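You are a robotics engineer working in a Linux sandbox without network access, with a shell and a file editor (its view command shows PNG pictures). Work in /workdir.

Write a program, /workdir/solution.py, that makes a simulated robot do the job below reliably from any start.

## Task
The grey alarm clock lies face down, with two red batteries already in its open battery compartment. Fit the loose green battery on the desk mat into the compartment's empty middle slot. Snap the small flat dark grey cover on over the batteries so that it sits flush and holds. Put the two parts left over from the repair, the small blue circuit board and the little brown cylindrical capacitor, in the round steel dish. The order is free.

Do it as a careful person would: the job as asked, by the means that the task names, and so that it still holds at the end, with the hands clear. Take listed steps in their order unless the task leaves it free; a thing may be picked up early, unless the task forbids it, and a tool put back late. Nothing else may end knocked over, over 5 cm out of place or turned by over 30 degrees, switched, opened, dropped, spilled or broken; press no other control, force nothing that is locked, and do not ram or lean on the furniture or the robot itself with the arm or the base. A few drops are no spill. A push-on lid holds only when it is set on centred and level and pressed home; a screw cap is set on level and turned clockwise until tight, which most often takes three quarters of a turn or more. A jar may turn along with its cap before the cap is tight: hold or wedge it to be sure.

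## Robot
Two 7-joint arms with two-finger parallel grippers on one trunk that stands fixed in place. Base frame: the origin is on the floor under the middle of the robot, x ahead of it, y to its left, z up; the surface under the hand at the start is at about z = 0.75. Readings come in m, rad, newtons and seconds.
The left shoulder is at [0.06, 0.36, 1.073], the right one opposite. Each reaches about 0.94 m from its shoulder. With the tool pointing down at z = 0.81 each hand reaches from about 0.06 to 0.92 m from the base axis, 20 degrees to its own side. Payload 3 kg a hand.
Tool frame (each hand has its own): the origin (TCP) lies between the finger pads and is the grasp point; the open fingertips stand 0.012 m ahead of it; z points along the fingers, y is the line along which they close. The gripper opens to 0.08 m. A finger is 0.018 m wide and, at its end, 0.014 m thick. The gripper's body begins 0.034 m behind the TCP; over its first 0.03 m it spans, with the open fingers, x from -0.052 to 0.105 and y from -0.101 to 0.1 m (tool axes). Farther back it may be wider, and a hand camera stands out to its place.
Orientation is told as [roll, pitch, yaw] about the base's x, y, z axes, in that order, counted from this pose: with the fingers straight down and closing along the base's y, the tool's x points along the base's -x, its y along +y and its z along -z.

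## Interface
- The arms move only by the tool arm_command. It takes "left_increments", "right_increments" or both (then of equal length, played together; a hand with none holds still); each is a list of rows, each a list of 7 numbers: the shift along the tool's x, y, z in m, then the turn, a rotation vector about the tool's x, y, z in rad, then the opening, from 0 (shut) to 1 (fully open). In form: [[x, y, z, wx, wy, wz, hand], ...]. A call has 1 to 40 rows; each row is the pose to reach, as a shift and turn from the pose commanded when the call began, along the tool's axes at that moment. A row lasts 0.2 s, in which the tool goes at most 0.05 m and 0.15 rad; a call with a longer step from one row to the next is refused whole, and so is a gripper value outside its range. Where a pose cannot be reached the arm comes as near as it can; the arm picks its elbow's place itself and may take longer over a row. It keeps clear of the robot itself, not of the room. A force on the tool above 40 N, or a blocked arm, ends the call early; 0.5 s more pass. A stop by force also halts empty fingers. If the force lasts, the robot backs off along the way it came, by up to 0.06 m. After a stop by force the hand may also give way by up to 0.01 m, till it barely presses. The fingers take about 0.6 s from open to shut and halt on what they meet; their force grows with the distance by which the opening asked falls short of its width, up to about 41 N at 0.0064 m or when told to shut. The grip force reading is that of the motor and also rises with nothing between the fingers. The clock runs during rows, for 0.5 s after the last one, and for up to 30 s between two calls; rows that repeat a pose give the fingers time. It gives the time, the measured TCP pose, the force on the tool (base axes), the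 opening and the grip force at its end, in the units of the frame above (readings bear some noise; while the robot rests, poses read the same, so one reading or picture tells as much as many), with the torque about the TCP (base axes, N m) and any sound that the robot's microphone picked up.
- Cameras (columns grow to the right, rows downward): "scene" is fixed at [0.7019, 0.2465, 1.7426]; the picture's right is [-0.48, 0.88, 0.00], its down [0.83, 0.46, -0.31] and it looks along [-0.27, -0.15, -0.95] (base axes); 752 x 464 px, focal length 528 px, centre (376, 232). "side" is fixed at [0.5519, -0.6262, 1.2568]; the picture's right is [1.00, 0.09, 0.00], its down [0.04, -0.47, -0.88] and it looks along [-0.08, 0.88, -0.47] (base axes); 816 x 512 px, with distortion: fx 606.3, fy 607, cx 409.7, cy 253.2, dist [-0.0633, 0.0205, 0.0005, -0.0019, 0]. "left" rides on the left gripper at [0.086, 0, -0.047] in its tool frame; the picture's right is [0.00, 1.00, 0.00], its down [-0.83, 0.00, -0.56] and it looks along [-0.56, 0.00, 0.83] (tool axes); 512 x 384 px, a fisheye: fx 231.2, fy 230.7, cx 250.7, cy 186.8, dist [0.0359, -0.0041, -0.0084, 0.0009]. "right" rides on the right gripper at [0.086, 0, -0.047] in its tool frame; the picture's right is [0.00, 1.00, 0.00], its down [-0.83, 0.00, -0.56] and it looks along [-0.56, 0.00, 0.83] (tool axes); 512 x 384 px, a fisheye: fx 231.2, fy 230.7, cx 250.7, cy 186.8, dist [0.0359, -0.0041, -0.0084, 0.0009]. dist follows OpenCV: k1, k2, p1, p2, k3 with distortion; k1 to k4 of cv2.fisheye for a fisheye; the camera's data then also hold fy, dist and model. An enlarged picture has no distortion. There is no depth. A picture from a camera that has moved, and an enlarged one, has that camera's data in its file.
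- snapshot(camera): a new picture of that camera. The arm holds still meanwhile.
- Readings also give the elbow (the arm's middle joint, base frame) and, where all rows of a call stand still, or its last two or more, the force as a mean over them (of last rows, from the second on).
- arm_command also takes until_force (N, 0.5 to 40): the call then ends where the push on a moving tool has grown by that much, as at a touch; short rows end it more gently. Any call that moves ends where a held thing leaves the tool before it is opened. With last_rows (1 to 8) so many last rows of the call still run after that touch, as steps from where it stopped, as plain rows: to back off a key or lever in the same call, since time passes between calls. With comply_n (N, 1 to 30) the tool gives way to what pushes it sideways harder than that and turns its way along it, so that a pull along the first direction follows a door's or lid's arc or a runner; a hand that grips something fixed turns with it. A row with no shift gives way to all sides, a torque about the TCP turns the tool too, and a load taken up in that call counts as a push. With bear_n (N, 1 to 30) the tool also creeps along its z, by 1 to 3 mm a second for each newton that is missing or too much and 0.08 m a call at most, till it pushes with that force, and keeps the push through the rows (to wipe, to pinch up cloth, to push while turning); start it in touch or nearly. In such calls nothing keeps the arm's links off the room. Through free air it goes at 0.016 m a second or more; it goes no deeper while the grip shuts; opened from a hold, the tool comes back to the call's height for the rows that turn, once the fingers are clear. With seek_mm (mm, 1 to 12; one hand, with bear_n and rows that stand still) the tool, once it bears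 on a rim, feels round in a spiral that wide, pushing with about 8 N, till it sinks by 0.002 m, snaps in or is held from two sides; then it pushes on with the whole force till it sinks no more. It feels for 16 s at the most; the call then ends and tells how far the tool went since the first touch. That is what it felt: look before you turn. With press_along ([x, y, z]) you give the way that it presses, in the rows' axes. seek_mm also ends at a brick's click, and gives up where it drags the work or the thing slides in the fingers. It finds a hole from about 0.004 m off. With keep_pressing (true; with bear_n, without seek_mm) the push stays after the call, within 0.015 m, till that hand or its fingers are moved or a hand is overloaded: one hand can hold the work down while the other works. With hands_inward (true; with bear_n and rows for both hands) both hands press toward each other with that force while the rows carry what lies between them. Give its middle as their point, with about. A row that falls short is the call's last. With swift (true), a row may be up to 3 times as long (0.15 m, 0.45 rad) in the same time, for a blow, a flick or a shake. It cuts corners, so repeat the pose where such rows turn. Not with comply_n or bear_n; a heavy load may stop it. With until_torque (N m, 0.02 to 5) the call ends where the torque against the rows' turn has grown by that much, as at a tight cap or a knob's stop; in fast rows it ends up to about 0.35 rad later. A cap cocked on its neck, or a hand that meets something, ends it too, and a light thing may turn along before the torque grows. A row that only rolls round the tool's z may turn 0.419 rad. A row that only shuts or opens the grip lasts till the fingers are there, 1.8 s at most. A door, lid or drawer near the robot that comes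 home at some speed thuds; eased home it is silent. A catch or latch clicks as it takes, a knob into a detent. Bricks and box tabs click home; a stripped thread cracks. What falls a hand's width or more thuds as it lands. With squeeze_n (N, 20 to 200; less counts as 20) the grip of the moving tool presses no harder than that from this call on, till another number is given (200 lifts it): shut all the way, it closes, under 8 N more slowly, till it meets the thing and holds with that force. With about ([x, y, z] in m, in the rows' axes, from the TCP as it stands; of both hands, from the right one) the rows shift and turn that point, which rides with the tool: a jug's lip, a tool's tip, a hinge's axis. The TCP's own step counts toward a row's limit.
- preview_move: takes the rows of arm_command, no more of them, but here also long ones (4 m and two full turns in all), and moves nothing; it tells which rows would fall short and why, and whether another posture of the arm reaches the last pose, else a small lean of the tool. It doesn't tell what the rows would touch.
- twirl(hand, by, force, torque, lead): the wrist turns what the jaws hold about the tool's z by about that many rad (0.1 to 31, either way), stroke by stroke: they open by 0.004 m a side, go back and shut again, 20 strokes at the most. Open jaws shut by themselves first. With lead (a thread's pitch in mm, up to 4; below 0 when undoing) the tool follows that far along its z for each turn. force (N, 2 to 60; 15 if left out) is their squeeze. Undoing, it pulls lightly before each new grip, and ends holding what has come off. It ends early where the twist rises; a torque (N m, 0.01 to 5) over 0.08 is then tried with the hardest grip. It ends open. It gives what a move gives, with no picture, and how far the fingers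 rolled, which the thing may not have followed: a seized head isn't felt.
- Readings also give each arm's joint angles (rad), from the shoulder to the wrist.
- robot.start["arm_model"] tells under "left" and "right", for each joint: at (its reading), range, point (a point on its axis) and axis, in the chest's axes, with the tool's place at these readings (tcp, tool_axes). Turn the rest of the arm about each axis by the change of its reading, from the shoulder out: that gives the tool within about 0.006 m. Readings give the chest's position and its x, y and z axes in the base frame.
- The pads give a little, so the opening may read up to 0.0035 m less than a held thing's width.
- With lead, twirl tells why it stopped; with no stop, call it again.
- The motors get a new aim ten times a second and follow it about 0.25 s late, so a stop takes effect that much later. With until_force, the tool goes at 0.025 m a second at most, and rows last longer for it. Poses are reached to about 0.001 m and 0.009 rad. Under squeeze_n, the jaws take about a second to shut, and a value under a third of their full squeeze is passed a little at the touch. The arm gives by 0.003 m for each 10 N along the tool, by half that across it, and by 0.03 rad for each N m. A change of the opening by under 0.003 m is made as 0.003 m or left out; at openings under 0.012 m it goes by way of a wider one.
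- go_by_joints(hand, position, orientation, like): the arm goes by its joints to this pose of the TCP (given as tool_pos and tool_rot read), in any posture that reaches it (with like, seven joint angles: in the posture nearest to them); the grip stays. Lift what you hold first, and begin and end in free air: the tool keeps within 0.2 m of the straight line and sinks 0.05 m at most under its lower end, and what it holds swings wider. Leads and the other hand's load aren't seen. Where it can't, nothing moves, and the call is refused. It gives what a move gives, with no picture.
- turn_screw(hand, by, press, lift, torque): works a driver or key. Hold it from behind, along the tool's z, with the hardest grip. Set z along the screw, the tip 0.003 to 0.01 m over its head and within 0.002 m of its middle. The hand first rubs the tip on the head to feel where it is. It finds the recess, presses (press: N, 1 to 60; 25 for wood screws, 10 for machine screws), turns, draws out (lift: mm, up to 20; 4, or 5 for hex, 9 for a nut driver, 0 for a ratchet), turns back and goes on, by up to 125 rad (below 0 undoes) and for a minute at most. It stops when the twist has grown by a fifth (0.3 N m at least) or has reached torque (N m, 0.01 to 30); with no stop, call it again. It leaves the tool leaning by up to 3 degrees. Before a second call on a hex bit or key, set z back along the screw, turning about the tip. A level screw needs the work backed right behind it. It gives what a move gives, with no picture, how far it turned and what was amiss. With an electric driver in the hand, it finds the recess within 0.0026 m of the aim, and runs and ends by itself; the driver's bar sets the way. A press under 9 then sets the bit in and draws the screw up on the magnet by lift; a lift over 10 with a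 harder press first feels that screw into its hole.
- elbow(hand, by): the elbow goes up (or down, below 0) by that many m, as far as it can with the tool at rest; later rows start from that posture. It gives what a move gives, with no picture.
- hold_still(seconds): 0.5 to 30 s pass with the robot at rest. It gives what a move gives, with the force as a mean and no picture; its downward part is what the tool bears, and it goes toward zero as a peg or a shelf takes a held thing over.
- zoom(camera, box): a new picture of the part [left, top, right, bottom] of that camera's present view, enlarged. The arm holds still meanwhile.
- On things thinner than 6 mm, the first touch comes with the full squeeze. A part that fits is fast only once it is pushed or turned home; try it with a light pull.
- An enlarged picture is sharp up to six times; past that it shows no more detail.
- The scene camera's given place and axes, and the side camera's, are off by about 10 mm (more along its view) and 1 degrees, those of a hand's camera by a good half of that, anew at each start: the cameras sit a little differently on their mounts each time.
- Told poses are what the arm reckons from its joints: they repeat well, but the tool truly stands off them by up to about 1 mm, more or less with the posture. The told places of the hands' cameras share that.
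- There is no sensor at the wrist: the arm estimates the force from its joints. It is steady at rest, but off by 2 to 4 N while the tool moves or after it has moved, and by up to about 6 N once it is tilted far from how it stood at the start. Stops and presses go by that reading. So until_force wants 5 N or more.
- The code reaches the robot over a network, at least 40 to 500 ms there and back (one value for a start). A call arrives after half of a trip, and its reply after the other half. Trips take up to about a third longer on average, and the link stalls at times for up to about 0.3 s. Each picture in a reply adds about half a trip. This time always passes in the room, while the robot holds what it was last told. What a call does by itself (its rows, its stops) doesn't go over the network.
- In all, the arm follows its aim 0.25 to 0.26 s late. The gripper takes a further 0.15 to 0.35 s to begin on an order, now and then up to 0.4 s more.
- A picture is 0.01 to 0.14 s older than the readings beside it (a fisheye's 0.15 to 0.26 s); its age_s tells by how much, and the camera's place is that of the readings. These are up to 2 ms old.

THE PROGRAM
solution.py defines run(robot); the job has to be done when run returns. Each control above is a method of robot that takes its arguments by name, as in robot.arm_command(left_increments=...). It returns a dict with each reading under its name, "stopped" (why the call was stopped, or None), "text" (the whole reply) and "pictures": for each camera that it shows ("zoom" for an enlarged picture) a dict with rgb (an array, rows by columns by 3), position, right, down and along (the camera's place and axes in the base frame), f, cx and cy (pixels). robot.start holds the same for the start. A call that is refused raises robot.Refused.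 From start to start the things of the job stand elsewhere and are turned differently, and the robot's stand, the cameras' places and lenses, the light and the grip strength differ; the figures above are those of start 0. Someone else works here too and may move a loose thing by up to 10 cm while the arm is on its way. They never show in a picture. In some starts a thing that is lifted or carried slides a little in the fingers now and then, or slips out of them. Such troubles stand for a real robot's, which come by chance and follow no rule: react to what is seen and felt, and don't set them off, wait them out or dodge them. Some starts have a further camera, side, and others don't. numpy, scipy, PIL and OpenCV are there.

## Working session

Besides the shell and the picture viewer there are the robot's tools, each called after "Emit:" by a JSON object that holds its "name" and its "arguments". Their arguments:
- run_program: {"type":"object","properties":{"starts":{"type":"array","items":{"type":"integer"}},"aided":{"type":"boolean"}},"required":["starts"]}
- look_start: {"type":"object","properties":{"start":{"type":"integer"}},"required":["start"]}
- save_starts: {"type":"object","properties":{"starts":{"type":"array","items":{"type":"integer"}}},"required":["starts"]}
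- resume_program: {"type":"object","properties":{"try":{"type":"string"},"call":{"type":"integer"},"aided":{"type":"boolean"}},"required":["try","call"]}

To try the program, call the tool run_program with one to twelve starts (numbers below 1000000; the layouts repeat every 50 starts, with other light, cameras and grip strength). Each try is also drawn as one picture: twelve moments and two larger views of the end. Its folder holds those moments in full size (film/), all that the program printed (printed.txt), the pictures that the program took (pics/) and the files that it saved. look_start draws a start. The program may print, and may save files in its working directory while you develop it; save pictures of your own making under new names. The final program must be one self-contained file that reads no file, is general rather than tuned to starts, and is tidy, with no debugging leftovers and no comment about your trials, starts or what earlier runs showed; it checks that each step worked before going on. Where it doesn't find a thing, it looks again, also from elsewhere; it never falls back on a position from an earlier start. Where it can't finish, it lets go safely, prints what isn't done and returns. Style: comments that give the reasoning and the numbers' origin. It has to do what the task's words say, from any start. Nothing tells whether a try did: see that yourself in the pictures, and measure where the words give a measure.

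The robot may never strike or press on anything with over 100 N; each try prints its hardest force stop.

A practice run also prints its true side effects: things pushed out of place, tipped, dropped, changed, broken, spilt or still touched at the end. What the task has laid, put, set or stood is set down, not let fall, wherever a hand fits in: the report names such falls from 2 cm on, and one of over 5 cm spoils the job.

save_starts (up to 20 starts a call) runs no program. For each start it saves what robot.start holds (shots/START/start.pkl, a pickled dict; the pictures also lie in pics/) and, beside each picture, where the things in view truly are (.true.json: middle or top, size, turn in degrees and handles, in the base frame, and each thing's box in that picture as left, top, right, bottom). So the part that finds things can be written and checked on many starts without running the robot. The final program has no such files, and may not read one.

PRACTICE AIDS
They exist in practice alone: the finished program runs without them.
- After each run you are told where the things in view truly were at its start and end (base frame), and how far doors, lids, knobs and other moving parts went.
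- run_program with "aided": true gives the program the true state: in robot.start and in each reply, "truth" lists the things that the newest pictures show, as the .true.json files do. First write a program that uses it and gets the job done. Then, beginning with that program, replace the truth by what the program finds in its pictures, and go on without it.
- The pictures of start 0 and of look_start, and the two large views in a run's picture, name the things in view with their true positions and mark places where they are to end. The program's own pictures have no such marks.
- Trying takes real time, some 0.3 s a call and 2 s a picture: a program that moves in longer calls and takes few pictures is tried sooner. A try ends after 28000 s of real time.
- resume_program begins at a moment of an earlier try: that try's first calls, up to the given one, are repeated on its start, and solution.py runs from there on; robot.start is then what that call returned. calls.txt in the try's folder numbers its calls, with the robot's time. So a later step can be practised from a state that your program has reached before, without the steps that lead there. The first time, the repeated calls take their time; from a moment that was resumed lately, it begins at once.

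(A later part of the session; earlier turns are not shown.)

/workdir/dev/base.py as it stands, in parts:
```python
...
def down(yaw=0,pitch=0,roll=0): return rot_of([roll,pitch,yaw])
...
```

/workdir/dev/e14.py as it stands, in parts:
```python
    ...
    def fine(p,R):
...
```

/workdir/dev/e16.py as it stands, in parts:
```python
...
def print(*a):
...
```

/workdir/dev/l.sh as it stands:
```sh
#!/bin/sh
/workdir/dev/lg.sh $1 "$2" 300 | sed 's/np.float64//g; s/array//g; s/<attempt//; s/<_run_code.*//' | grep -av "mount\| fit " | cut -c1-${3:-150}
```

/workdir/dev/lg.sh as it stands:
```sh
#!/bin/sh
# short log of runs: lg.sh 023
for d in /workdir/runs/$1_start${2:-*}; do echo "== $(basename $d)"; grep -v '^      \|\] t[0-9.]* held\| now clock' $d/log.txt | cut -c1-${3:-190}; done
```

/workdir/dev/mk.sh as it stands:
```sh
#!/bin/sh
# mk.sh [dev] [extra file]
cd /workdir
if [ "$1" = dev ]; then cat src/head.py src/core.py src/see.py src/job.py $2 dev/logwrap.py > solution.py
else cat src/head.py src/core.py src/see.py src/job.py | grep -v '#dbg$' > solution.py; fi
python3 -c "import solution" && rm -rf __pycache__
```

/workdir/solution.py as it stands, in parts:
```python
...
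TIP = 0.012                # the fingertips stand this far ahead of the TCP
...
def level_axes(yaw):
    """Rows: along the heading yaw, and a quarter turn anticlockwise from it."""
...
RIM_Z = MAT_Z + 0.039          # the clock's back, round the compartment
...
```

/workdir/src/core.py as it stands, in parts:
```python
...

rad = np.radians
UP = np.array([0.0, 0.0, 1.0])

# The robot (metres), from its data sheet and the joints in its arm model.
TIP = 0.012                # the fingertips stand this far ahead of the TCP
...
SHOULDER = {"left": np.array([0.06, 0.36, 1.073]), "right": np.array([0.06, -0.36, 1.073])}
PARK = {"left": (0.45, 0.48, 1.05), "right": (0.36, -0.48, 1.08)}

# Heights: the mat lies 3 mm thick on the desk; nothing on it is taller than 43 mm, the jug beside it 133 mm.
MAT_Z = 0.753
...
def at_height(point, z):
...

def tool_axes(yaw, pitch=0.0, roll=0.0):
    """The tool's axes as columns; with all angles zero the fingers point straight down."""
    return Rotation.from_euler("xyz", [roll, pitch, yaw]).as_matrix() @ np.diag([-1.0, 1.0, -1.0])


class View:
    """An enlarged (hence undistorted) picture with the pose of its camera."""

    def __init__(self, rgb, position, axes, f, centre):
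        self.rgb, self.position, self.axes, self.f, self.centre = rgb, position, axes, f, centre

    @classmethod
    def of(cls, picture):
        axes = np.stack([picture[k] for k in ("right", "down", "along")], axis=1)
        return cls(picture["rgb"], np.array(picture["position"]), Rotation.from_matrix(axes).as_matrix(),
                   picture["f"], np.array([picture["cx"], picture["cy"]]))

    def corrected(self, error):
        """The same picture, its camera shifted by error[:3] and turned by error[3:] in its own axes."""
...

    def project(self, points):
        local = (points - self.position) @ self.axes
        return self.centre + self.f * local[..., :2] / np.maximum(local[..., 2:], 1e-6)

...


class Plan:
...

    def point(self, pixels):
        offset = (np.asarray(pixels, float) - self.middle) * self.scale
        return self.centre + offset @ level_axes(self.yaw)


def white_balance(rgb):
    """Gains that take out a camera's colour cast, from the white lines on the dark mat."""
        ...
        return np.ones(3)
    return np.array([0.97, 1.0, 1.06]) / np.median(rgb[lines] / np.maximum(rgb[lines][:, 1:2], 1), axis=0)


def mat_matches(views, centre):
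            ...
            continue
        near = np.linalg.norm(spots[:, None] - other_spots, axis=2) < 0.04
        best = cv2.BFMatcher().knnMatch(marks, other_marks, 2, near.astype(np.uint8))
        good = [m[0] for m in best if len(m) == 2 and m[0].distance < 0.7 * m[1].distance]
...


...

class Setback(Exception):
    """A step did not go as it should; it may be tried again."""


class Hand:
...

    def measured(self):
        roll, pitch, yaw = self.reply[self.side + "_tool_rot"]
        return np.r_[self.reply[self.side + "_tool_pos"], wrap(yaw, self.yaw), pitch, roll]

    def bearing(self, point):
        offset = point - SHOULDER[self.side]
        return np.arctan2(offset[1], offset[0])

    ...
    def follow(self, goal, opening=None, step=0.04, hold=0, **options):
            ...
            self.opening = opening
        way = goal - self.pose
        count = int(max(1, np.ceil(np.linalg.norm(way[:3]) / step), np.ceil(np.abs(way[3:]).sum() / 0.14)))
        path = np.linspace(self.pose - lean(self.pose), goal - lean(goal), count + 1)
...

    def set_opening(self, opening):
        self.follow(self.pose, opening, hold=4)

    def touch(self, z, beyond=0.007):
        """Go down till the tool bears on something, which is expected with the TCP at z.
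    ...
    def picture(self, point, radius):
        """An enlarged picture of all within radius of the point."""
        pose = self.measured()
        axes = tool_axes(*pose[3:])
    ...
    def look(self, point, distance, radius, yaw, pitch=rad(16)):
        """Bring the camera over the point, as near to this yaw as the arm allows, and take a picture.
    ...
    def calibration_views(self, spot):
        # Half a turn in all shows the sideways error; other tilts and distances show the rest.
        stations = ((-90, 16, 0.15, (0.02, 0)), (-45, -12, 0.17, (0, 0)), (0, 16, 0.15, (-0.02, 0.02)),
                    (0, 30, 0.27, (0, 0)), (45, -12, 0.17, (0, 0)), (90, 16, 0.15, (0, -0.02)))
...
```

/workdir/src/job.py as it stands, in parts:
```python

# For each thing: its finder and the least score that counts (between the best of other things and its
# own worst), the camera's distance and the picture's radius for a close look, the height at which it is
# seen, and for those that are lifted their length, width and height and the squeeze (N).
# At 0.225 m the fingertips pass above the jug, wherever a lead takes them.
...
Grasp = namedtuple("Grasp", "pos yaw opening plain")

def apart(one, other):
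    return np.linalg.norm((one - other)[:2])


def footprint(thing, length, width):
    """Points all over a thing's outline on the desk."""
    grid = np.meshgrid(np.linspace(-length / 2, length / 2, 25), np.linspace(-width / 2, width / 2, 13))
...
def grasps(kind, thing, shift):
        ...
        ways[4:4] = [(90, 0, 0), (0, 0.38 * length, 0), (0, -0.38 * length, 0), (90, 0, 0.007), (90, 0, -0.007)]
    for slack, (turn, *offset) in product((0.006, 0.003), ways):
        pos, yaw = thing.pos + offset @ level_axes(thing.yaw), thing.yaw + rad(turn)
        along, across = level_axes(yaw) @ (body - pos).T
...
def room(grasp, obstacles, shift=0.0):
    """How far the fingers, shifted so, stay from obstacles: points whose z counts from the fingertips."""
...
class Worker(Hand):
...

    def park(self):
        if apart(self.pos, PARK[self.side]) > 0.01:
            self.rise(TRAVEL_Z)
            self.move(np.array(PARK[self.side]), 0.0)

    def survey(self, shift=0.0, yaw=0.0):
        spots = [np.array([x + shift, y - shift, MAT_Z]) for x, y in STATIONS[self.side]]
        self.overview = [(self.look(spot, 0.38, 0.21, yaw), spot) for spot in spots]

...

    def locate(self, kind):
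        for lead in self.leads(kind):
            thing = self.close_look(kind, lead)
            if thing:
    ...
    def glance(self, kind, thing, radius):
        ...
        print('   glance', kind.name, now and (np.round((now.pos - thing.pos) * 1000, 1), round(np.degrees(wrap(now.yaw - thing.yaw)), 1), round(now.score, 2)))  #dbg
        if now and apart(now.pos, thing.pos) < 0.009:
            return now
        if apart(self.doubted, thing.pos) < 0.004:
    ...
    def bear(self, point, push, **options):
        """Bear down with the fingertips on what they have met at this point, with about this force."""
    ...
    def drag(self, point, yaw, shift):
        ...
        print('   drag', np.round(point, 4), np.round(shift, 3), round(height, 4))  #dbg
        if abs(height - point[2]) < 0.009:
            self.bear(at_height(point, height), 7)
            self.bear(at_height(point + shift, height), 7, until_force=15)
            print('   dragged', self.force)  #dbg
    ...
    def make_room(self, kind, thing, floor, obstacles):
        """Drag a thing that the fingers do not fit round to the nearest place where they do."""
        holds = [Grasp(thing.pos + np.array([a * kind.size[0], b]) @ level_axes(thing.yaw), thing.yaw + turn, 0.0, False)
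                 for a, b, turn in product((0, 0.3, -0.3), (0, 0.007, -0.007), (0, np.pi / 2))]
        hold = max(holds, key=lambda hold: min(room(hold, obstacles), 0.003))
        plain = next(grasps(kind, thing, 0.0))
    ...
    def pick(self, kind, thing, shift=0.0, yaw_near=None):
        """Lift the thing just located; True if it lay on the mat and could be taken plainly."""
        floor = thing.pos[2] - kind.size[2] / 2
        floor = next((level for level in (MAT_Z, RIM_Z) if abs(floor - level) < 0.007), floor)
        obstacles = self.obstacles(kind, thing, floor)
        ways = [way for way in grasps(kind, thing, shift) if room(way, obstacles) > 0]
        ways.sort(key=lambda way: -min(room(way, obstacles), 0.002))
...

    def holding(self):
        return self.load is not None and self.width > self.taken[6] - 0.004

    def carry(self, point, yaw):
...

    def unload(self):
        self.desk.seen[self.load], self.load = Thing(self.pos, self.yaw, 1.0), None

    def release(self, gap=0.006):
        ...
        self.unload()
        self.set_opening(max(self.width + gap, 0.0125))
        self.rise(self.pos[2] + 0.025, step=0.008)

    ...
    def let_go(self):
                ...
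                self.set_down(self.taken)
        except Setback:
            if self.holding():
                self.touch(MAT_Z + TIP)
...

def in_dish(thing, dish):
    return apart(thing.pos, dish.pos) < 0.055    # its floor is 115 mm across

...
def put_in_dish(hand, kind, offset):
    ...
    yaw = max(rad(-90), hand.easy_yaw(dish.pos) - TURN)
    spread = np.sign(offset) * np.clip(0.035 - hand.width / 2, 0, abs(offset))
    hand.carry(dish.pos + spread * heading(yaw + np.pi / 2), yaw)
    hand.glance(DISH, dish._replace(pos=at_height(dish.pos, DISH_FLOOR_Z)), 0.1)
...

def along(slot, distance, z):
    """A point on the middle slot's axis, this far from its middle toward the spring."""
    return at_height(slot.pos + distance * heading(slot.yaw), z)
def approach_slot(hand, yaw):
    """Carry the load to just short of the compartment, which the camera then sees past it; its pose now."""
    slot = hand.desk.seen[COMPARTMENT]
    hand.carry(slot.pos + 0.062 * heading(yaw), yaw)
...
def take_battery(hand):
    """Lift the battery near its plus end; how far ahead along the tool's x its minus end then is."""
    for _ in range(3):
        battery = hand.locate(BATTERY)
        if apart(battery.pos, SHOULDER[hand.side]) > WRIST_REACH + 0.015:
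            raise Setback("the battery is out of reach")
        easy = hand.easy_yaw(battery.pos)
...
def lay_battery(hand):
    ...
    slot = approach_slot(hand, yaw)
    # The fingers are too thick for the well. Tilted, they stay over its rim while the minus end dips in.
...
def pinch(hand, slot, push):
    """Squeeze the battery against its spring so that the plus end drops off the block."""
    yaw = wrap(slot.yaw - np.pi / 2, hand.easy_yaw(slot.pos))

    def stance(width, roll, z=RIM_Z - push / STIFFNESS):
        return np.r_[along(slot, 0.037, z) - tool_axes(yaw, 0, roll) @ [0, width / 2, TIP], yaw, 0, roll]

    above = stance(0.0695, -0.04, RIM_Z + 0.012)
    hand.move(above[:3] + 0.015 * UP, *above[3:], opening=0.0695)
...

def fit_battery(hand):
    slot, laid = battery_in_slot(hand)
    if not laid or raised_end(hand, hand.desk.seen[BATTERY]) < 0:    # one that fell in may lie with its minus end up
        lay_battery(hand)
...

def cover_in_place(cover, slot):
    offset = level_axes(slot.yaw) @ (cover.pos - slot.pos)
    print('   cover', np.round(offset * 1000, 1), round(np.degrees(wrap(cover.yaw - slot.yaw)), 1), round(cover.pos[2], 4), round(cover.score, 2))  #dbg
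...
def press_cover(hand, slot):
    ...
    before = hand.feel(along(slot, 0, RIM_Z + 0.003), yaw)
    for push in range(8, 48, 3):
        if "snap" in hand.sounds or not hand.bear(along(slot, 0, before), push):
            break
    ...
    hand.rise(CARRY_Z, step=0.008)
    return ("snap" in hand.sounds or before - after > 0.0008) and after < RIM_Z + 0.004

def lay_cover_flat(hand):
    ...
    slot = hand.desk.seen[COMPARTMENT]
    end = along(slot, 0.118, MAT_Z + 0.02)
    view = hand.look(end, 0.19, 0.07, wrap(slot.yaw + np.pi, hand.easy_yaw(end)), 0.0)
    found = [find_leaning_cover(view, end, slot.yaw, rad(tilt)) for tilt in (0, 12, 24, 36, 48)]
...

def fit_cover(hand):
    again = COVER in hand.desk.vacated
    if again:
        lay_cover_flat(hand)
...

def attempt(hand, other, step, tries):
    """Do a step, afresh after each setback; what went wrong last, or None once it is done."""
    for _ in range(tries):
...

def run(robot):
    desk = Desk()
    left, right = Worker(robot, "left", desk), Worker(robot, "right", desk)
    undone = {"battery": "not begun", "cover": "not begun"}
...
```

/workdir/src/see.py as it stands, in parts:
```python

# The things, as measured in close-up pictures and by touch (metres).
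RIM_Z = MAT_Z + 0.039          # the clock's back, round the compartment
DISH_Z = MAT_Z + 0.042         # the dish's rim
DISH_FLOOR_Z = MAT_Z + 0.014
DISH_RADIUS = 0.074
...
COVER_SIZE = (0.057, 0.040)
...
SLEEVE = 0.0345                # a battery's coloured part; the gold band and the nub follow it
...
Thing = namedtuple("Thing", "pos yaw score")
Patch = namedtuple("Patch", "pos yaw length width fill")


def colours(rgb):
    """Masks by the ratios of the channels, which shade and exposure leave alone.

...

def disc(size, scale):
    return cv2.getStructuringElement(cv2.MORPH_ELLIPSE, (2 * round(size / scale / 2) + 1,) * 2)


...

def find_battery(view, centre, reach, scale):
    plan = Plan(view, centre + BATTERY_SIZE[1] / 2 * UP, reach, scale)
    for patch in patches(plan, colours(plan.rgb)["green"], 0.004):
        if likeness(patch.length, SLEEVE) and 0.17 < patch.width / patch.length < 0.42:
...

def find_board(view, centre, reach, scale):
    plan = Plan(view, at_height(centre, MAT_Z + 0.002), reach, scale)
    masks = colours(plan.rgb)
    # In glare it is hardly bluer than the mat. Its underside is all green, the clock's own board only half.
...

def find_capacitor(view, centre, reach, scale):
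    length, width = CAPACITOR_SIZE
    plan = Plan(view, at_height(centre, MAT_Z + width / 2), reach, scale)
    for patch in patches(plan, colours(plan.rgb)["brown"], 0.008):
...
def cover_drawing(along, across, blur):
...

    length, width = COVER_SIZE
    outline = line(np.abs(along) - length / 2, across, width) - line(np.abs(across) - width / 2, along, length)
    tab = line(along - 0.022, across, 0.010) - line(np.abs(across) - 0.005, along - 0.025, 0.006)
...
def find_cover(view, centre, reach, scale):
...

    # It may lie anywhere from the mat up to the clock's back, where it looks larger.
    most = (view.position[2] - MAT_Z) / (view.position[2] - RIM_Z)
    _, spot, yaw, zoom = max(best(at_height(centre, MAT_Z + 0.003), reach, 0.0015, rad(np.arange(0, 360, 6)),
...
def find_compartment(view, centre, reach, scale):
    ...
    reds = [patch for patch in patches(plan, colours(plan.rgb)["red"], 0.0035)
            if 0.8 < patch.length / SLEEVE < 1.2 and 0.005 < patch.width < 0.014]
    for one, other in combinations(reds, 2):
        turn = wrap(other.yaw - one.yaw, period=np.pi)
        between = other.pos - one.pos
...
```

```bash
cd /workdir; for s in 20 35 6; do dev/l.sh 035 $s 150 | grep -av "glance\|touch 0\|now bat" | tail -50; done
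```

```text
== 035_start20
[28]    grasp circuit board [ 0.5685 -0.2245  0.755 ] turn 0 open 0.038 True room 0.0311 floor 0.753
[42]    dish floor 0.0003
[57]    grasp capacitor [ 0.5451 -0.0684  0.759 ] turn 0 open 0.018 True room 0.0166 floor 0.753
[71]    dish floor 0.0001
[117]    grasp battery [ 0.5218 -0.235   0.7582] turn 0 open 0.0165 True room 0.1 floor 0.753
[134]    lay short -0.0007
[140]    battery [-2.  -0.4] -1.9
[154]    battery [-0.1 -0.1] -2.4
[159]    press 0.797 0.797 [-0.4 -1.3  2.1]
[174]    battery [0.2 0.8] -3.5
[179]    press 0.7904 0.7894 [ 0.9 -0.2 10.3]
[183]    battery [-0.2 -0.8] -0.7
[186]    cover [190.1  16.9] 4.1 0.756 0.82
[190]    grasp cover [0.6006 0.3701 0.756 ] turn 0 open 0.046 True room 0.0138 floor 0.753
[211]    cover [ 0.9 -0.4] 0.1 0.7952 0.82
    [223] ODD bear<press_cover<fit_cover ['heard: snap']
[223]    snap snap 32 [-3.9  2.5 25. ] 0.7953 0.7938
[225]    after 0.7941
[229]    cover [ 0.3 -1.9] -0.4 0.7934 0.82
calls 239 pics 56 t 406.3 cpu 22
== 035_start35
[28]    grasp circuit board [ 0.5804 -0.253   0.755 ] turn 0 open 0.038 True room 0.0531 floor 0.753
    [39] t56.6 SLID pcb [-0.6  0.7  8.4  0.2  0.   0.  31.2] [0.733, -0.162, 0.808] [0.804, 0.812] settle<carry<put_in_dish
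[42]    dish floor -0.0003
[57]    grasp capacitor [ 0.5684 -0.0721  0.759 ] turn 0 open 0.018 True room 0.0239 floor 0.753
[70]    dish floor 0.001
[84]    grasp battery [ 0.4954 -0.1698  0.7582] turn 0 open 0.0165 True room 0.0098 floor 0.753
[129] SETBACK Set the battery is out of reach
[134] SETBACK Set the battery is out of reach
[139] SETBACK Set the battery is out of reach
[144] SETBACK Set the battery is out of reach
[149] SETBACK Set the battery is out of reach
[154] SETBACK Set the battery is out of reach
[174]    grasp battery [ 0.5992 -0.249   0.7582] turn 0 open 0.0165 True room 0.0518 floor 0.753
[200]    grasp battery [ 0.537  -0.1685  0.7582] turn 0 open 0.0165 True room 0.0519 floor 0.753
[218]    lay short 0.0001
[224]    battery [-1.4 -0.3] -1.7
[238]    battery [-0.3 -0.2] -1.4
[243]    press 0.7971 0.7971 [0.5 1.8 2.2]
[258]    battery [-0.1 -0.5] -0.4
[263]    press 0.7893 0.7893 [-3.6  2.5 10.3]
[267]    battery [-0.1 -0.5] -0.1
[270]    cover [194.1  23.4] 6.3 0.756 0.82
[274]    grasp cover [0.6499 0.3696 0.756 ] turn 0 open 0.046 True room 0.0092 floor 0.753
[294]    cover [-1.6  0.6] 0.5 0.7954 0.81
    [306] ODD bear<press_cover<fit_cover ['heard: snap']
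[306]    snap snap 32 [-5.3  3.8 23.4] 0.7952 0.7938
[308]    after 0.7944
[312]    cover [-1.  -0.6] 0.5 0.7934 0.84
calls 322 pics 80 t 511.3 cpu 26
== 035_start6
[28]    grasp circuit board [ 0.6159 -0.2009  0.755 ] turn 0 open 0.038 True room 0.0366 floor 0.753
[43]    dish floor 0.0001
[58]    grasp capacitor [ 0.5523 -0.0788  0.759 ] turn 0 open 0.018 True room 0.0453 floor 0.753
[72]    dish floor 0.0015
[86]    grasp battery [ 0.4736 -0.2324  0.7582] turn 0 open 0.0165 True room 0.0159 floor 0.753
[143] SETBACK Set the battery is out of reach
[148] SETBACK Set the battery is out of reach
[153] SETBACK Set the battery is out of reach
[158] SETBACK Set the battery is out of reach
[163] SETBACK Set the battery is out of reach
[168] SETBACK Set the battery is out of reach
[188]    grasp battery [ 0.6294 -0.2101  0.7582] turn 0 open 0.0165 True room 0.0283 floor 0.753
[214]    grasp battery [ 0.5596 -0.1663  0.7582] turn 0 open 0.0165 True room 0.0881 floor 0.753
[231]    lay short -0.0004
[237]    battery [-1.8 -0.5] -1.9
[251]    battery [ 0.1 -0.3] -1.6
[256]    press 0.7963 0.7963 [-1.7  1.7 -0.6]
[271]    battery [ 0.2 -0.4] -1.1
[276]    press 0.7897 0.789 [-1.7  0.4  8.2]
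[280]    battery [-0.1 -0.6] -0.2
[283]    cover [191.1  21.9] 4.6 0.756 0.83
[287]    grasp cover [0.6503 0.3706 0.756 ] turn 0 open 0.046 True room 0.0094 floor 0.753
    [297] t536.8 JUMP cov [0.662, 0.243, 0.794] -95.0 12 [0.786, 0.802] from [0.65, 0.37, 0.806] settle<carry<approach_slot<lay_cover<fit_cover
    [297] ODD settle<carry<approach_slot<lay_cover<fit_cover ['stopped in row 5 (left hand): the held thing left the tool; the commanded pose is now t
[297] SETBACK Set stopped in row 5 (left hand): the held thing left the tool; the commanded pose is now the 
[301]    lean 0 [0.6384 0.3207 0.7884] 94 0.23
[301]    lean 12 [0.6387 0.322  0.7849] 272 0.23
[301]    lean 24 [0.6423 0.3153 0.7685] 8 0.22
[301]    lean 36 [0.6431 0.3154 0.7702] 11 0.23
[301]    lean 48 [0.6323 0.3095 0.7622] 102 0.25
[303]    cover [64.6 -1.1] 0.1 0.7927 0.76
[307]    grasp cover [0.6619 0.2425 0.7927] turn 0 open 0.046 True room 0.1 floor 0.792
    [319] t580.4 SLID cov [-1.  -0.6 12.6 -0.3 14.  -0.1 39.2] [0.656, 0.18, 0.815] [0.807, 0.824] settle<carry<lay_cover<fit_cover
    [321] t585.2 SLID cov [-0.9 -0.7 10.4  0.2  0.   0.  39.3] [0.656, 0.179, 0.795] [0.793, 0.797] touch<lay_cover<fit_cover
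[326]    cover [ 1.1 -0.3] -0.0 0.7944 0.83
    [335] ODD bear<press_cover<fit_cover ['heard: snap']
[335]    snap snap 23 [-5.3  3.  14.8] 0.7947 0.7934
[337]    after 0.7937
[341]    cover [ 0.3 -1.5] 0.5 0.7935 0.82
calls 351 pics 90 t 642.4 cpu 33
```

```bash
cd /workdir; cp -r src tmp/src_035; cat > src/head.py <<'EOF'
"""Finish the repair of an alarm clock: leftover parts into the dish, the battery in, the cover on.

The right hand puts the circuit board and the capacitor in the dish; the left one fits the battery and the
cover. Everything is found in pictures from the hands' cameras, whose mounts are first measured on the mat's
print, and heights are confirmed by touch. Each step ends with a check and is begun afresh if that fails.

Lengths are in metres, forces in newtons, and places in the robot's base frame.
"""
EOF
python3 - <<'EOF'
def edit(p, pairs):
    s=open(p).read()
    for a,b in pairs:
        assert s.count(a)==1,(p,a,s.count(a))
        s=s.replace(a,b)
    open(p,'w').write(s)
see=open('src/see.py').read()
colours=see[see.index('def colours('):see.index('def disc(')]
edit('src/see.py',[(colours,''),
('''

# The things, as measured in close-up pictures and by touch (metres).
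''','''

# ---------------------------------------------------------------------------------------------------- Finding things

# The things, as measured in close-up pictures and by touch.
'''),
('''Patch = namedtuple("Patch", "pos yaw length width fill")
''','''Patch = namedtuple("Patch", "pos yaw length width fill")

# Each find_... yields the matches within reach of a centre, from a plan with scale metres to the pixel.
# Their limits on shape leave about a fifth of play round the true sizes, for glints and stripes.
'''),
('''def disc(size, scale):
''','''def disc(size, scale):
    """A round kernel that is this many metres across in a plan."""
'''),
('''def find_battery(view, centre, reach, scale):
''','''def find_battery(view, centre, reach, scale):
    """A long green sleeve with a gold band beyond one end; its heading is that of this end, the plus."""
'''),
('''def find_board(view, centre, reach, scale):
''','''def find_board(view, centre, reach, scale):
    """A well filled blue rectangle of the board's size."""
'''),
('''def find_capacitor(view, centre, reach, scale):
''','''def find_capacitor(view, centre, reach, scale):
    """A brown body of the capacitor's length with a white stripe along it."""
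'''),
('''    length, width = COVER_SIZE
    outline =''','''    # As measured in a close-up: a tab 10 by 6 mm at one end, five ribs 3 mm apart toward the other.
    length, width = COVER_SIZE
    outline ='''),
('''    # It may lie anywhere from the mat up to the clock's back, where it looks larger.
''','''    # From coarse to fine. It may lie anywhere from the mat up to the clock's back, where it looks larger.
'''),
('''            if 0.8 < patch.length / SLEEVE < 1.2 and 0.005 < patch.width < 0.014]
    for one, other in combinations(reds, 2):
''','''            if 0.8 < patch.length / SLEEVE < 1.2 and 0.005 < patch.width < 0.014]
    for one, other in combinations(reds, 2):    # side by side, two slots of 11.5 mm apart
'''),
])
edit('src/core.py',[
('''rad = np.radians
''','''# ------------------------------------------------------------------------------------------------------------ Geometry

rad = np.radians
'''),
('# The robot (metres), from its data sheet and the joints in its arm model.','# The robot, from its data sheet and the joints in its arm model.'),
('''PARK = {"left": (0.45, 0.48, 1.05), "right": (0.36, -0.48, 1.08)}
''','''PARK = {"left": (0.45, 0.48, 1.05), "right": (0.36, -0.48, 1.08)}    # high, and out of the other arm's way
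'''),
('''def tool_axes(yaw''','''def apart(one, other):
    """The level distance between two points."""
    return np.linalg.norm((one - other)[:2])


def tool_axes(yaw'''),
('''class View:
''','''# ------------------------------------------------------------------------------------------------------------ Pictures

class View:
'''),
('''    def project(self, points):
''','''    def project(self, points):
        """The pixels at which these points appear."""
'''),
('''    def point(self, pixels):
''','''    def point(self, pixels):
        """The points in the base frame that these pixels of the plan stand for."""
'''),
('def white_balance(rgb):', colours+'def white_balance(rgb):'),
('''    return np.array([0.97, 1.0, 1.06]) / np.median(rgb[lines] / np.maximum(rgb[lines][:, 1:2], 1), axis=0)
''','''    print_white = np.array([0.97, 1.0, 1.06])    # the print is slightly bluish
    return print_white / np.median(rgb[lines] / np.maximum(rgb[lines][:, 1:2], 1), axis=0)
'''),
('''        near = np.linalg.norm(spots[:, None] - other_spots, axis=2) < 0.04
''','''        near = np.linalg.norm(spots[:, None] - other_spots, axis=2) < 0.04    # well over what the mount can cause
'''),
('''class Setback(Exception):
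''','''# -------------------------------------------------------------------------------------------------------- Moving an arm

class Setback(Exception):
'''),
('''    def measured(self):
''','''    def measured(self):
        """The pose in the latest readings, in the form of the commanded one."""
'''),
('''    def bearing(self, point):
''','''    def bearing(self, point):
        """The heading from the shoulder to the point."""
'''),
('''        way = goal - self.pose
''','''        way = goal - self.pose    # cut into rows within their limits of 0.05 m and 0.15 rad
'''),
('''    def set_opening(self, opening):
''','''    def set_opening(self, opening):
        """Five rows, a second, cover the gripper's delay and its travel."""
'''),
('''        """An enlarged picture of all within radius of the point."""
''','''        """An enlarged picture of all within radius of the point; the fisheye draws angles as distances."""
'''),
('''        # Half a turn in all shows the sideways error; other tilts and distances show the rest.
        stations =''','''        """Six views of a spot: half a turn in all shows the sideways error, tilts and distances the rest."""
        stations ='''),
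])
edit('src/job.py',[
('''

# For each thing: its finder''','''

# ------------------------------------------------------------------------------------------------------ Handling things

# For each thing: its finder'''),
('''def apart(one, other):
    return np.linalg.norm((one - other)[:2])


''',''),
('''    for slack, (turn, *offset) in product((0.006, 0.003), ways):
''','''    for slack, (turn, *offset) in product((0.006, 0.003), ways):    # things are located to about 1 mm
'''),
('''    def park(self):
''','''    def park(self):
        """Clear the desk for the other hand."""
'''),
('''    def survey(self, shift=0.0, yaw=0.0):
''','''    def survey(self, shift=0.0, yaw=0.0):
        """Take wide views of this hand's part of the desk."""
'''),
('''    def locate(self, kind):
''','''    def locate(self, kind):
        """Where a thing is now, by a close look."""
'''),
('''        if now and apart(now.pos, thing.pos) < 0.009:
''','''        if now and apart(now.pos, thing.pos) < 0.009:    # seen obliquely, its height alone shifts it by 5 mm
'''),
('''        if abs(height - point[2]) < 0.009:
            self.bear(at_height(point, height), 7)
''','''        if abs(height - point[2]) < 0.009:
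            self.bear(at_height(point, height), 7)    # the rubber pads hold better than the mat does
'''),
('''        """Lift the thing just located; True if it lay on the mat and could be taken plainly."""
''','''        """Lift the thing just located; True if it lay on the mat and could be taken plainly.

        Of the two yaws that give each grasp, the one nearer to yaw_near is used.
        """
'''),
('''    def holding(self):
''','''    def holding(self):
        """The fingers shut further once the load has left them."""
'''),
('''    def unload(self):
''','''    def unload(self):
        """Note where the load has left the hand, as the place to look for it."""
'''),
('''        self.set_opening(max(self.width + gap, 0.0125))
''','''        self.set_opening(max(self.width + gap, 0.0125))    # under 12 mm the jaws would open wider on the way
'''),
('''def in_dish(thing, dish):
''','''# ------------------------------------------------------------------------------------------------------------- The dish

def in_dish(thing, dish):
'''),
('''    except Setback:
        if kind in hand.desk.seen and 0.055 <''','''    except Setback:    # a part that slipped out near the dish may be hidden by it
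        if kind in hand.desk.seen and 0.055 <'''),
('''    spread = np.sign(offset) * np.clip(0.035 - hand.width / 2, 0, abs(offset))
''','''    spread = np.sign(offset) * np.clip(0.035 - hand.width / 2, 0, abs(offset))    # the fingers stay off the wall
'''),
('''def along(slot, distance, z):
''','''# ---------------------------------------------------------------------------------------------------------- The battery

def along(slot, distance, z):
'''),
('''    """Carry the load to just short of the compartment, which the camera then sees past it; its pose now."""
''','''    """Carry the load to just short of the compartment, which the camera then sees past it; where it is now."""
'''),
('''    """Lift the battery near its plus end; how far ahead along the tool's x its minus end then is."""
''','''    """Lift the battery near its plus end; how far ahead along the tool's x its minus end then is.

    One that can only be taken in another way is first set down where there is room.
    """
'''),
('''    # The fingers are too thick for the well. Tilted, they stay over its rim while the minus end dips in.
''','''    # The fingers are too thick for the well. Tilted, they stay over its rim while the minus end dips 4 mm into
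    # it, 6 mm short of the spring. The end then slides on to the spring.
'''),
('''    """Squeeze the battery against its spring so that the plus end drops off the block."""
''','''    """Squeeze the battery against its spring so that the plus end drops off the block.

    One finger stands on the clock's back, 37 mm from the slot's middle and so beyond the spring, and holds
    the clock. The other closes on the plus end in steps, till it is 18.5 mm from the middle: 3.5 mm inside
    the end of a seated battery. A slight roll keeps it off the rim; taking that out presses the end down.
    """
'''),
('''def fit_battery(hand):
''','''def fit_battery(hand):
    """Lay the battery in unless it lies there, then pinch and press it, harder each time, till it is seated."""
'''),
('''def cover_in_place(cover, slot):
''','''# ------------------------------------------------------------------------------------------------------------ The cover

def cover_in_place(cover, slot):
    """Whether the cover lies within the 2.5 mm by which it overlaps the opening, its tab the right way."""
'''),
('''    for push in range(8, 48, 3):
''','''    for push in range(8, 48, 3):    # push fits take up to 45 N
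'''),
('''    return ("snap" in hand.sounds or''','''    # Loose, its top stands about 1.3 mm higher than when it is home, 2 mm above the rim.
    return ("snap" in hand.sounds or'''),
('''    end = along(slot, 0.118, MAT_Z + 0.02)
''','''    end = along(slot, 0.118, MAT_Z + 0.02)    # the clock ends 96 mm from the slot's middle
'''),
('''def fit_cover(hand):
''','''def fit_cover(hand):
    """Lay the cover on, centred, and press it home; if it will not go, a battery may be in its way."""
'''),
('''def attempt(hand, other, step, tries):
''','''# -------------------------------------------------------------------------------------------------------- The whole job

def attempt(hand, other, step, tries):
'''),
('''def run(robot):
''','''def run(robot):
    """The parts go first, which makes room for the battery. Each further round checks them and makes up the rest."""
'''),
])
EOF
dev/mk.sh; wc solution.py; awk 'length>120{print FILENAME": "FNR": "length}' solution.py; grep -n "print(" solution.py; python3 -m pyflakes solution.py 2>&1 | head
```

```text
 1235  8398 65316 solution.py
solution.py: 830: 121
646:def footprint(thing, length, width):
655:    body = footprint(thing, length, width)
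804:                    points.append(footprint(part, other.size[0] - 0.004, other.size[1] - 0.004) - floor * UP)
1235:            print(f"Not done: the {name} ({trouble}).")
python3.13: No module named pyflakes
```

```bash
cd /workdir; sed -n '/^# -* The dish/,$p' solution.py
```

```text
# ------------------------------------------------------------------------------------------------------------- The dish

def in_dish(thing, dish):
    return apart(thing.pos, dish.pos) < 0.055    # its floor is 115 mm across


def slide_dish(hand, dish, part):
    """Slide the dish away from a part that has come to lie under its flaring wall, but never far in all."""
    if hand.desk.dish_slides < 2:
        hand.desk.dish_slides += 1
        away = np.arctan2(*(dish.pos - part.pos)[1::-1])
        hand.drag(at_height(dish.pos + 0.015 * heading(away), DISH_FLOOR_Z), away, 0.024 * heading(away))
        raise Setback("the dish was in the way")


def put_in_dish(hand, kind, offset):
    """Set a part down on the dish's floor, offset from the middle so that both lie side by side."""
    dish = hand.locate(DISH)
    try:
        part = hand.locate(kind)
    except Setback:    # a part that slipped out near the dish may be hidden by it
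        if kind in hand.desk.seen and 0.055 < apart(hand.desk.seen[kind].pos, dish.pos) < 0.16:
            slide_dish(hand, dish, hand.desk.seen[kind])
        raise
    if in_dish(part, dish):
        return
    if apart(part.pos, dish.pos) < DISH_RADIUS + 0.012 and part.pos[2] < DISH_Z - 0.015:
        slide_dish(hand, dish, part)
    hand.pick(kind, part, yaw_near=hand.easy_yaw(part.pos) - rad(60))
    # The gripper's long side and its camera are turned away from the jug beyond the mat's end.
    yaw = max(rad(-90), hand.easy_yaw(dish.pos) - TURN)
    spread = np.sign(offset) * np.clip(0.035 - hand.width / 2, 0, abs(offset))    # the fingers stay off the wall
    hand.carry(dish.pos + spread * heading(yaw + np.pi / 2), yaw)
    hand.glance(DISH, dish._replace(pos=at_height(dish.pos, DISH_FLOOR_Z)), 0.1)
    # A part that has slid in the fingers hangs lower and touches sooner; the rim would be 28 mm sooner.
    early = hand.touch(DISH_FLOOR_Z + TIP) - (DISH_FLOOR_Z + TIP)
    if not -0.004 < early < 0.016:
        raise Setback("the dish's floor is not where it was seen")
    hand.release()
    if not in_dish(hand.locate(kind), hand.locate(DISH)):
        raise Setback(f"the {kind.name} is not in the dish")


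# ---------------------------------------------------------------------------------------------------------- The battery

def along(slot, distance, z):
    """A point on the middle slot's axis, this far from its middle toward the spring."""
    return at_height(slot.pos + distance * heading(slot.yaw), z)


def approach_slot(hand, yaw):
    """Carry the load to just short of the compartment, which the camera then sees past it; where it is now."""
    slot = hand.desk.seen[COMPARTMENT]
    hand.carry(slot.pos + 0.062 * heading(yaw), yaw)
    slot = hand.desk.seen[COMPARTMENT] = hand.glance(COMPARTMENT, slot, 0.042)
    return slot


def put_battery_aside(hand):
    """Set the battery down where the loose parts have made room, clear of the dish and in the left arm's reach."""
    places = [hand.desk.vacated[kind][:4] for kind in (BOARD, CAPACITOR, BATTERY) if kind in hand.desk.vacated]
    places.insert(0, np.r_[np.mean(places, axis=0)[:3], hand.yaw])

    def ease(place):
        clearance = apart(place[:3], hand.desk.seen[DISH].pos) - DISH_RADIUS - 0.04 if DISH in hand.desk.seen else 0.0
        return min(clearance, WRIST_REACH - 0.02 - apart(place[:3], SHOULDER["left"]), 0.0)

    hand.set_down(max(places, key=ease))


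def fetch_battery(hand):
    """Bring the battery nearer if it has come to lie beyond the reach of the left arm, which is to fit it."""
    hand.survey()
    for lead in hand.sightings(BATTERY, hand.overview):
        battery = apart(lead.pos, SHOULDER["left"]) > WRIST_REACH and hand.close_look(BATTERY, lead)
        if battery:
            hand.pick(BATTERY, battery)
            put_battery_aside(hand)
            return


def raised_end(hand, battery):
    """Which end of a battery in the compartment stands higher, by touch: 1 the plus end, -1 the other, 0 neither."""
    ends = [at_height(battery.pos + way * 0.02 * heading(battery.yaw), RIM_Z + 0.003) for way in (1, -1)]
    plus, minus = (hand.feel(end, hand.in_line(battery.yaw, end)) for end in ends)
    hand.rise(CARRY_Z, step=0.008)
    return int(np.sign(plus - minus)) if abs(plus - minus) > 0.002 else 0


def take_battery_out(hand):
    """Lift a battery that lies wrongly in the compartment by the end that stands above the rim."""
    end = raised_end(hand, hand.desk.seen[BATTERY])
    battery = hand.locate(BATTERY)
    hand.pick(BATTERY, battery._replace(pos=at_height(battery.pos, RIM_Z + BATTERY_SIZE[1] / 2)), 0.016 * end)
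    put_battery_aside(hand)


def take_battery(hand):
    """Lift the battery near its plus end; how far ahead along the tool's x its minus end then is.

    One that can only be taken in another way is first set down where there is room.
    """
    for _ in range(3):
        battery = hand.locate(BATTERY)
        if apart(battery.pos, SHOULDER[hand.side]) > WRIST_REACH + 0.015:
            raise Setback("the battery is out of reach")
        easy = hand.easy_yaw(battery.pos)
        way = 1 if abs(wrap(battery.yaw - easy)) < TURN else -1    # -1: the hand is turned half round
        if apart(battery.pos, hand.desk.seen[COMPARTMENT].pos) < 0.03:
            take_battery_out(hand)
        elif hand.pick(BATTERY, battery, 0.011, wrap(battery.yaw + np.pi * (way < 0), easy)):
            return way * ((hand.taken[:3] - battery.pos) @ heading(battery.yaw) + BATTERY_SIZE[0] / 2)
        else:
            put_battery_aside(hand)
    raise Setback("the battery could not be taken the right way")


def lay_battery(hand):
    """Lay the battery into the slot, minus end down against the spring, plus end on the contact block."""
    reach = take_battery(hand)
    minus_end = np.array([reach, 0, TIP + 0.0003 - BATTERY_SIZE[1] / 2])
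    slot = hand.desk.seen[COMPARTMENT]
    yaw = wrap(slot.yaw + np.pi * (reach > 0), hand.easy_yaw(slot.pos))
    slot = approach_slot(hand, yaw)
    # The fingers are too thick for the well. Tilted, they stay over its rim while the minus end dips 4 mm into
    # it, 6 mm short of the spring. The end then slides on to the spring.
    yaw, pitch = wrap(slot.yaw, yaw, np.pi), -np.sign(reach) * rad(23)
    pos = along(slot, 0.015, RIM_Z - 0.004) - tool_axes(yaw, pitch) @ minus_end
    hand.carry(pos, yaw)
    hand.settle(pos + 0.015 * UP, yaw, pitch)
    hand.follow(np.r_[pos, yaw, pitch, 0], step=0.002, until_force=6)
    short = hand.measured()[2] - pos[2]
    if short > 0.010:
        raise Setback("the battery did not go into the slot")
    pos += (short + 0.0007) * (short > 0.0007) * UP + 0.007 * heading(slot.yaw)    # the spring's tip is at 21 mm
    hand.follow(np.r_[pos, yaw, pitch, 0], step=0.002, until_force=6)
    hand.release(gap=0.004)


def battery_in_slot(hand):
    """The compartment, and whether the green battery lies along its middle with the plus end at the block."""
    try:
        slot = hand.locate(COMPARTMENT)
    except Setback:
        if COMPARTMENT in hand.desk.seen:    # the green battery may have come to lie on a red one
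            return hand.desk.seen[COMPARTMENT], False
        raise
    for battery in find_battery(hand.view, at_height(slot.pos, RIM_Z - 0.01), 0.05, 0.0002):
        hand.desk.seen[BATTERY] = battery
        offset = level_axes(slot.yaw) @ (battery.pos - slot.pos)
        skew = wrap(battery.yaw - slot.yaw - np.pi)
        if -0.009 < offset[0] < 0.004 and abs(offset[1]) < 0.004 and abs(skew) < rad(14):
            return slot, True
    return slot, False


def pinch(hand, slot, push):
    """Squeeze the battery against its spring so that the plus end drops off the block.

    One finger stands on the clock's back, 37 mm from the slot's middle and so beyond the spring, and holds
    the clock. The other closes on the plus end in steps, till it is 18.5 mm from the middle: 3.5 mm inside
    the end of a seated battery. A slight roll keeps it off the rim; taking that out presses the end down.
    """
    yaw = wrap(slot.yaw - np.pi / 2, hand.easy_yaw(slot.pos))

    def stance(width, roll, z=RIM_Z - push / STIFFNESS):
        return np.r_[along(slot, 0.037, z) - tool_axes(yaw, 0, roll) @ [0, width / 2, TIP], yaw, 0, roll]

    above = stance(0.0695, -0.04, RIM_Z + 0.012)
    hand.move(above[:3] + 0.015 * UP, *above[3:], opening=0.0695)
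    hand.settle(above[:3], *above[3:])
    hand.follow(stance(0.0695, -0.04), step=0.003, hold=1)
    for width, roll in ((0.066, -0.04), (0.0625, -0.04), (0.059, -0.04), (0.0555, -0.04), (0.0555, 0), (0.061, 0)):
        hand.follow(stance(width, roll), width, hold=3)
    hand.follow(stance(0.061, 0, RIM_Z + 0.02), step=0.008)


def press_battery(hand, slot):
    """Press on the plus end; True if the fingers get down to the top of a seated battery, 3 mm below the rim."""
    point = along(slot, -0.009, RIM_Z - 0.003)
    height = hand.feel(point, wrap(slot.yaw - np.pi / 2, hand.easy_yaw(slot.pos)))
    if height < RIM_Z + 0.002:
        hand.bear(point, 10)
    seated = hand.tip_z < RIM_Z - 0.0012
    hand.rise(RIM_Z + 0.02 + TIP, step=0.008)
    return seated


def fit_battery(hand):
    """Lay the battery in unless it lies there, then pinch and press it, harder each time, till it is seated."""
    slot, laid = battery_in_slot(hand)
    if not laid or raised_end(hand, hand.desk.seen[BATTERY]) < 0:    # one that fell in may lie with its minus end up
        lay_battery(hand)
        slot, laid = battery_in_slot(hand)
    for push in (11, 11, 13, 16, 20):
        if not laid:
            raise Setback("the battery does not lie in the slot")
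        pinch(hand, slot, push)
        slot, laid = battery_in_slot(hand)
        if laid and press_battery(hand, slot):
            slot, laid = battery_in_slot(hand)
            if laid:
                return
    take_battery_out(hand)
    raise Setback("the battery would not go down")


# ------------------------------------------------------------------------------------------------------------ The cover

def cover_in_place(cover, slot):
    """Whether the cover lies within the 2.5 mm by which it overlaps the opening, its tab the right way."""
    offset = level_axes(slot.yaw) @ (cover.pos - slot.pos)
    return np.abs(offset).max() < 0.0025 and abs(wrap(cover.yaw - slot.yaw)) < rad(4)


def lay_cover(hand, cover):
    """Set the cover on the compartment, its tab at the notch by the springs."""
    # With the camera leading the way, the cover stops short over the clock's back, not beyond its far end.
    hand.pick(COVER, cover, yaw_near=hand.easy_yaw(cover.pos) + rad(60))
    turn = hand.taken[3] - cover.yaw
    grip = level_axes(cover.yaw) @ (hand.taken[:3] - cover.pos)
    grip -= heading(turn + np.pi / 2)[:2] * (heading(turn + np.pi / 2)[:2] @ grip)    # the jaws centre it sideways
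    slot = hand.desk.seen[COMPARTMENT]
    yaw = wrap(slot.yaw + turn, hand.easy_yaw(slot.pos))
    slot = approach_slot(hand, yaw)
    hand.carry(slot.pos + grip @ level_axes(slot.yaw), wrap(slot.yaw + turn, yaw))
    height = hand.touch(RIM_Z + 0.0015 + TIP)
    hand.release()


def press_cover(hand, slot):
    """Press on the cover's middle, harder by steps, till it snaps; True if it has and lies flush."""
    yaw = wrap(slot.yaw - np.pi / 2, hand.easy_yaw(slot.pos))
    before = hand.feel(along(slot, 0, RIM_Z + 0.003), yaw)
    for push in range(8, 48, 3):    # push fits take up to 45 N
        if "snap" in hand.sounds or not hand.bear(along(slot, 0, before), push):
            break
    hand.rise(RIM_Z + 0.008 + TIP, step=0.005)
    after = hand.touch(RIM_Z + 0.002 + TIP) - TIP
    hand.rise(CARRY_Z, step=0.008)
    # Loose, its top stands about 1.3 mm higher than when it is home, 2 mm above the rim.
    return ("snap" in hand.sounds or before - after > 0.0008) and after < RIM_Z + 0.004


def lay_cover_flat(hand):
    """A cover that slips out over the clock's end comes to lean there; if so, put it back on the mat."""
    slot = hand.desk.seen[COMPARTMENT]
    end = along(slot, 0.118, MAT_Z + 0.02)    # the clock ends 96 mm from the slot's middle
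    view = hand.look(end, 0.19, 0.07, wrap(slot.yaw + np.pi, hand.easy_yaw(end)), 0.0)
    found = [find_leaning_cover(view, end, slot.yaw, rad(tilt)) for tilt in (0, 12, 24, 36, 48)]
    best = int(np.argmax([cover.score for cover in found]))
    if best > 1 and found[best].score > 0.64:    # with the tilt free, other things score up to 0.6
        hand.pick(COVER, found[best]._replace(pos=found[best].pos - 0.003 * UP))
        hand.set_down(hand.desk.vacated[COVER])


def fit_cover(hand):
    """Lay the cover on, centred, and press it home; if it will not go, a battery may be in its way."""
    again = COVER in hand.desk.vacated
    if again:
        lay_cover_flat(hand)
    cover = hand.locate(COVER)
    if again and apart(cover.pos, hand.desk.seen[COMPARTMENT].pos) > 0.065:    # the batteries are open to view
        if not battery_in_slot(hand)[1]:
            fit_battery(hand)
        cover = hand.locate(COVER)
    if not cover_in_place(cover, hand.desk.seen[COMPARTMENT]):
        lay_cover(hand, cover)
        if not cover_in_place(hand.locate(COVER), hand.desk.seen[COMPARTMENT]):
            raise Setback("the cover does not lie centred on the compartment")
    if not press_cover(hand, hand.desk.seen[COMPARTMENT]):
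        hand.pick(COVER, hand.locate(COVER))
        hand.set_down(hand.desk.vacated[COVER])
        fit_battery(hand)
        raise Setback("the cover did not snap")


# -------------------------------------------------------------------------------------------------------- The whole job

def attempt(hand, other, step, tries):
    """Do a step, afresh after each setback; what went wrong last, or None once it is done."""
    for _ in range(tries):
        try:
            other.park()
            if not hand.ready:
                hand.prepare()
            step(hand)
            return None
        except (Setback, ValueError, cv2.error) as setback:    # the latter two: a picture that makes no sense
            trouble = str(setback)
        with suppress(Setback):
            hand.let_go()
    return trouble


def run(robot):
    """The parts go first, which makes room for the battery. Each further round checks them and makes up the rest."""
    desk = Desk()
    left, right = Worker(robot, "left", desk), Worker(robot, "right", desk)
    undone = {"battery": "not begun", "cover": "not begun"}
    for last in (False, False, True):
        for kind, offset in ((BOARD, 0.018), (CAPACITOR, -0.026)):
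            undone[kind.name] = attempt(right, left, lambda hand: put_in_dish(hand, kind, offset), 4)
        if last or not undone["cover"]:
            break
        if undone["battery"]:
            attempt(right, left, fetch_battery, 3)
            undone["battery"] = attempt(left, right, fit_battery, 6)
        if not undone["battery"]:
            undone["cover"] = attempt(left, right, fit_cover, 6)
    for hand in (left, right):
        with suppress(Setback):
            hand.park()
    for name, trouble in undone.items():
        if trouble:
            print(f"Not done: the {name} ({trouble}).")
```

```bash
cd /workdir; python3 - <<'EOF'
p='src/job.py'; s=open(p).read()
s=s.replace('''    height = hand.touch(RIM_Z + 0.0015 + TIP)
    print('   cover touch', round(height - TIP, 4))  #dbg
''','''    hand.touch(RIM_Z + 0.0015 + TIP)
''')
old=s[s.index("        holds = [Grasp(thing.pos + np.array([a"):s.index("        hold = max(holds")]
new='''        holds = [Grasp(thing.pos + [a * kind.size[0], b] @ level_axes(thing.yaw), thing.yaw + turn, 0.0, False)
                 for a, b, turn in product((0, 0.3, -0.3), (0, 0.007, -0.007), (0, np.pi / 2))]
'''
s=s.replace(old,new); open(p,'w').write(s)
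EOF
dev/mk.sh; awk 'length>120{print FILENAME": "FNR": "length}' solution.py; cp solution.py tmp/sol_036.py
```

```text
(no output)
```

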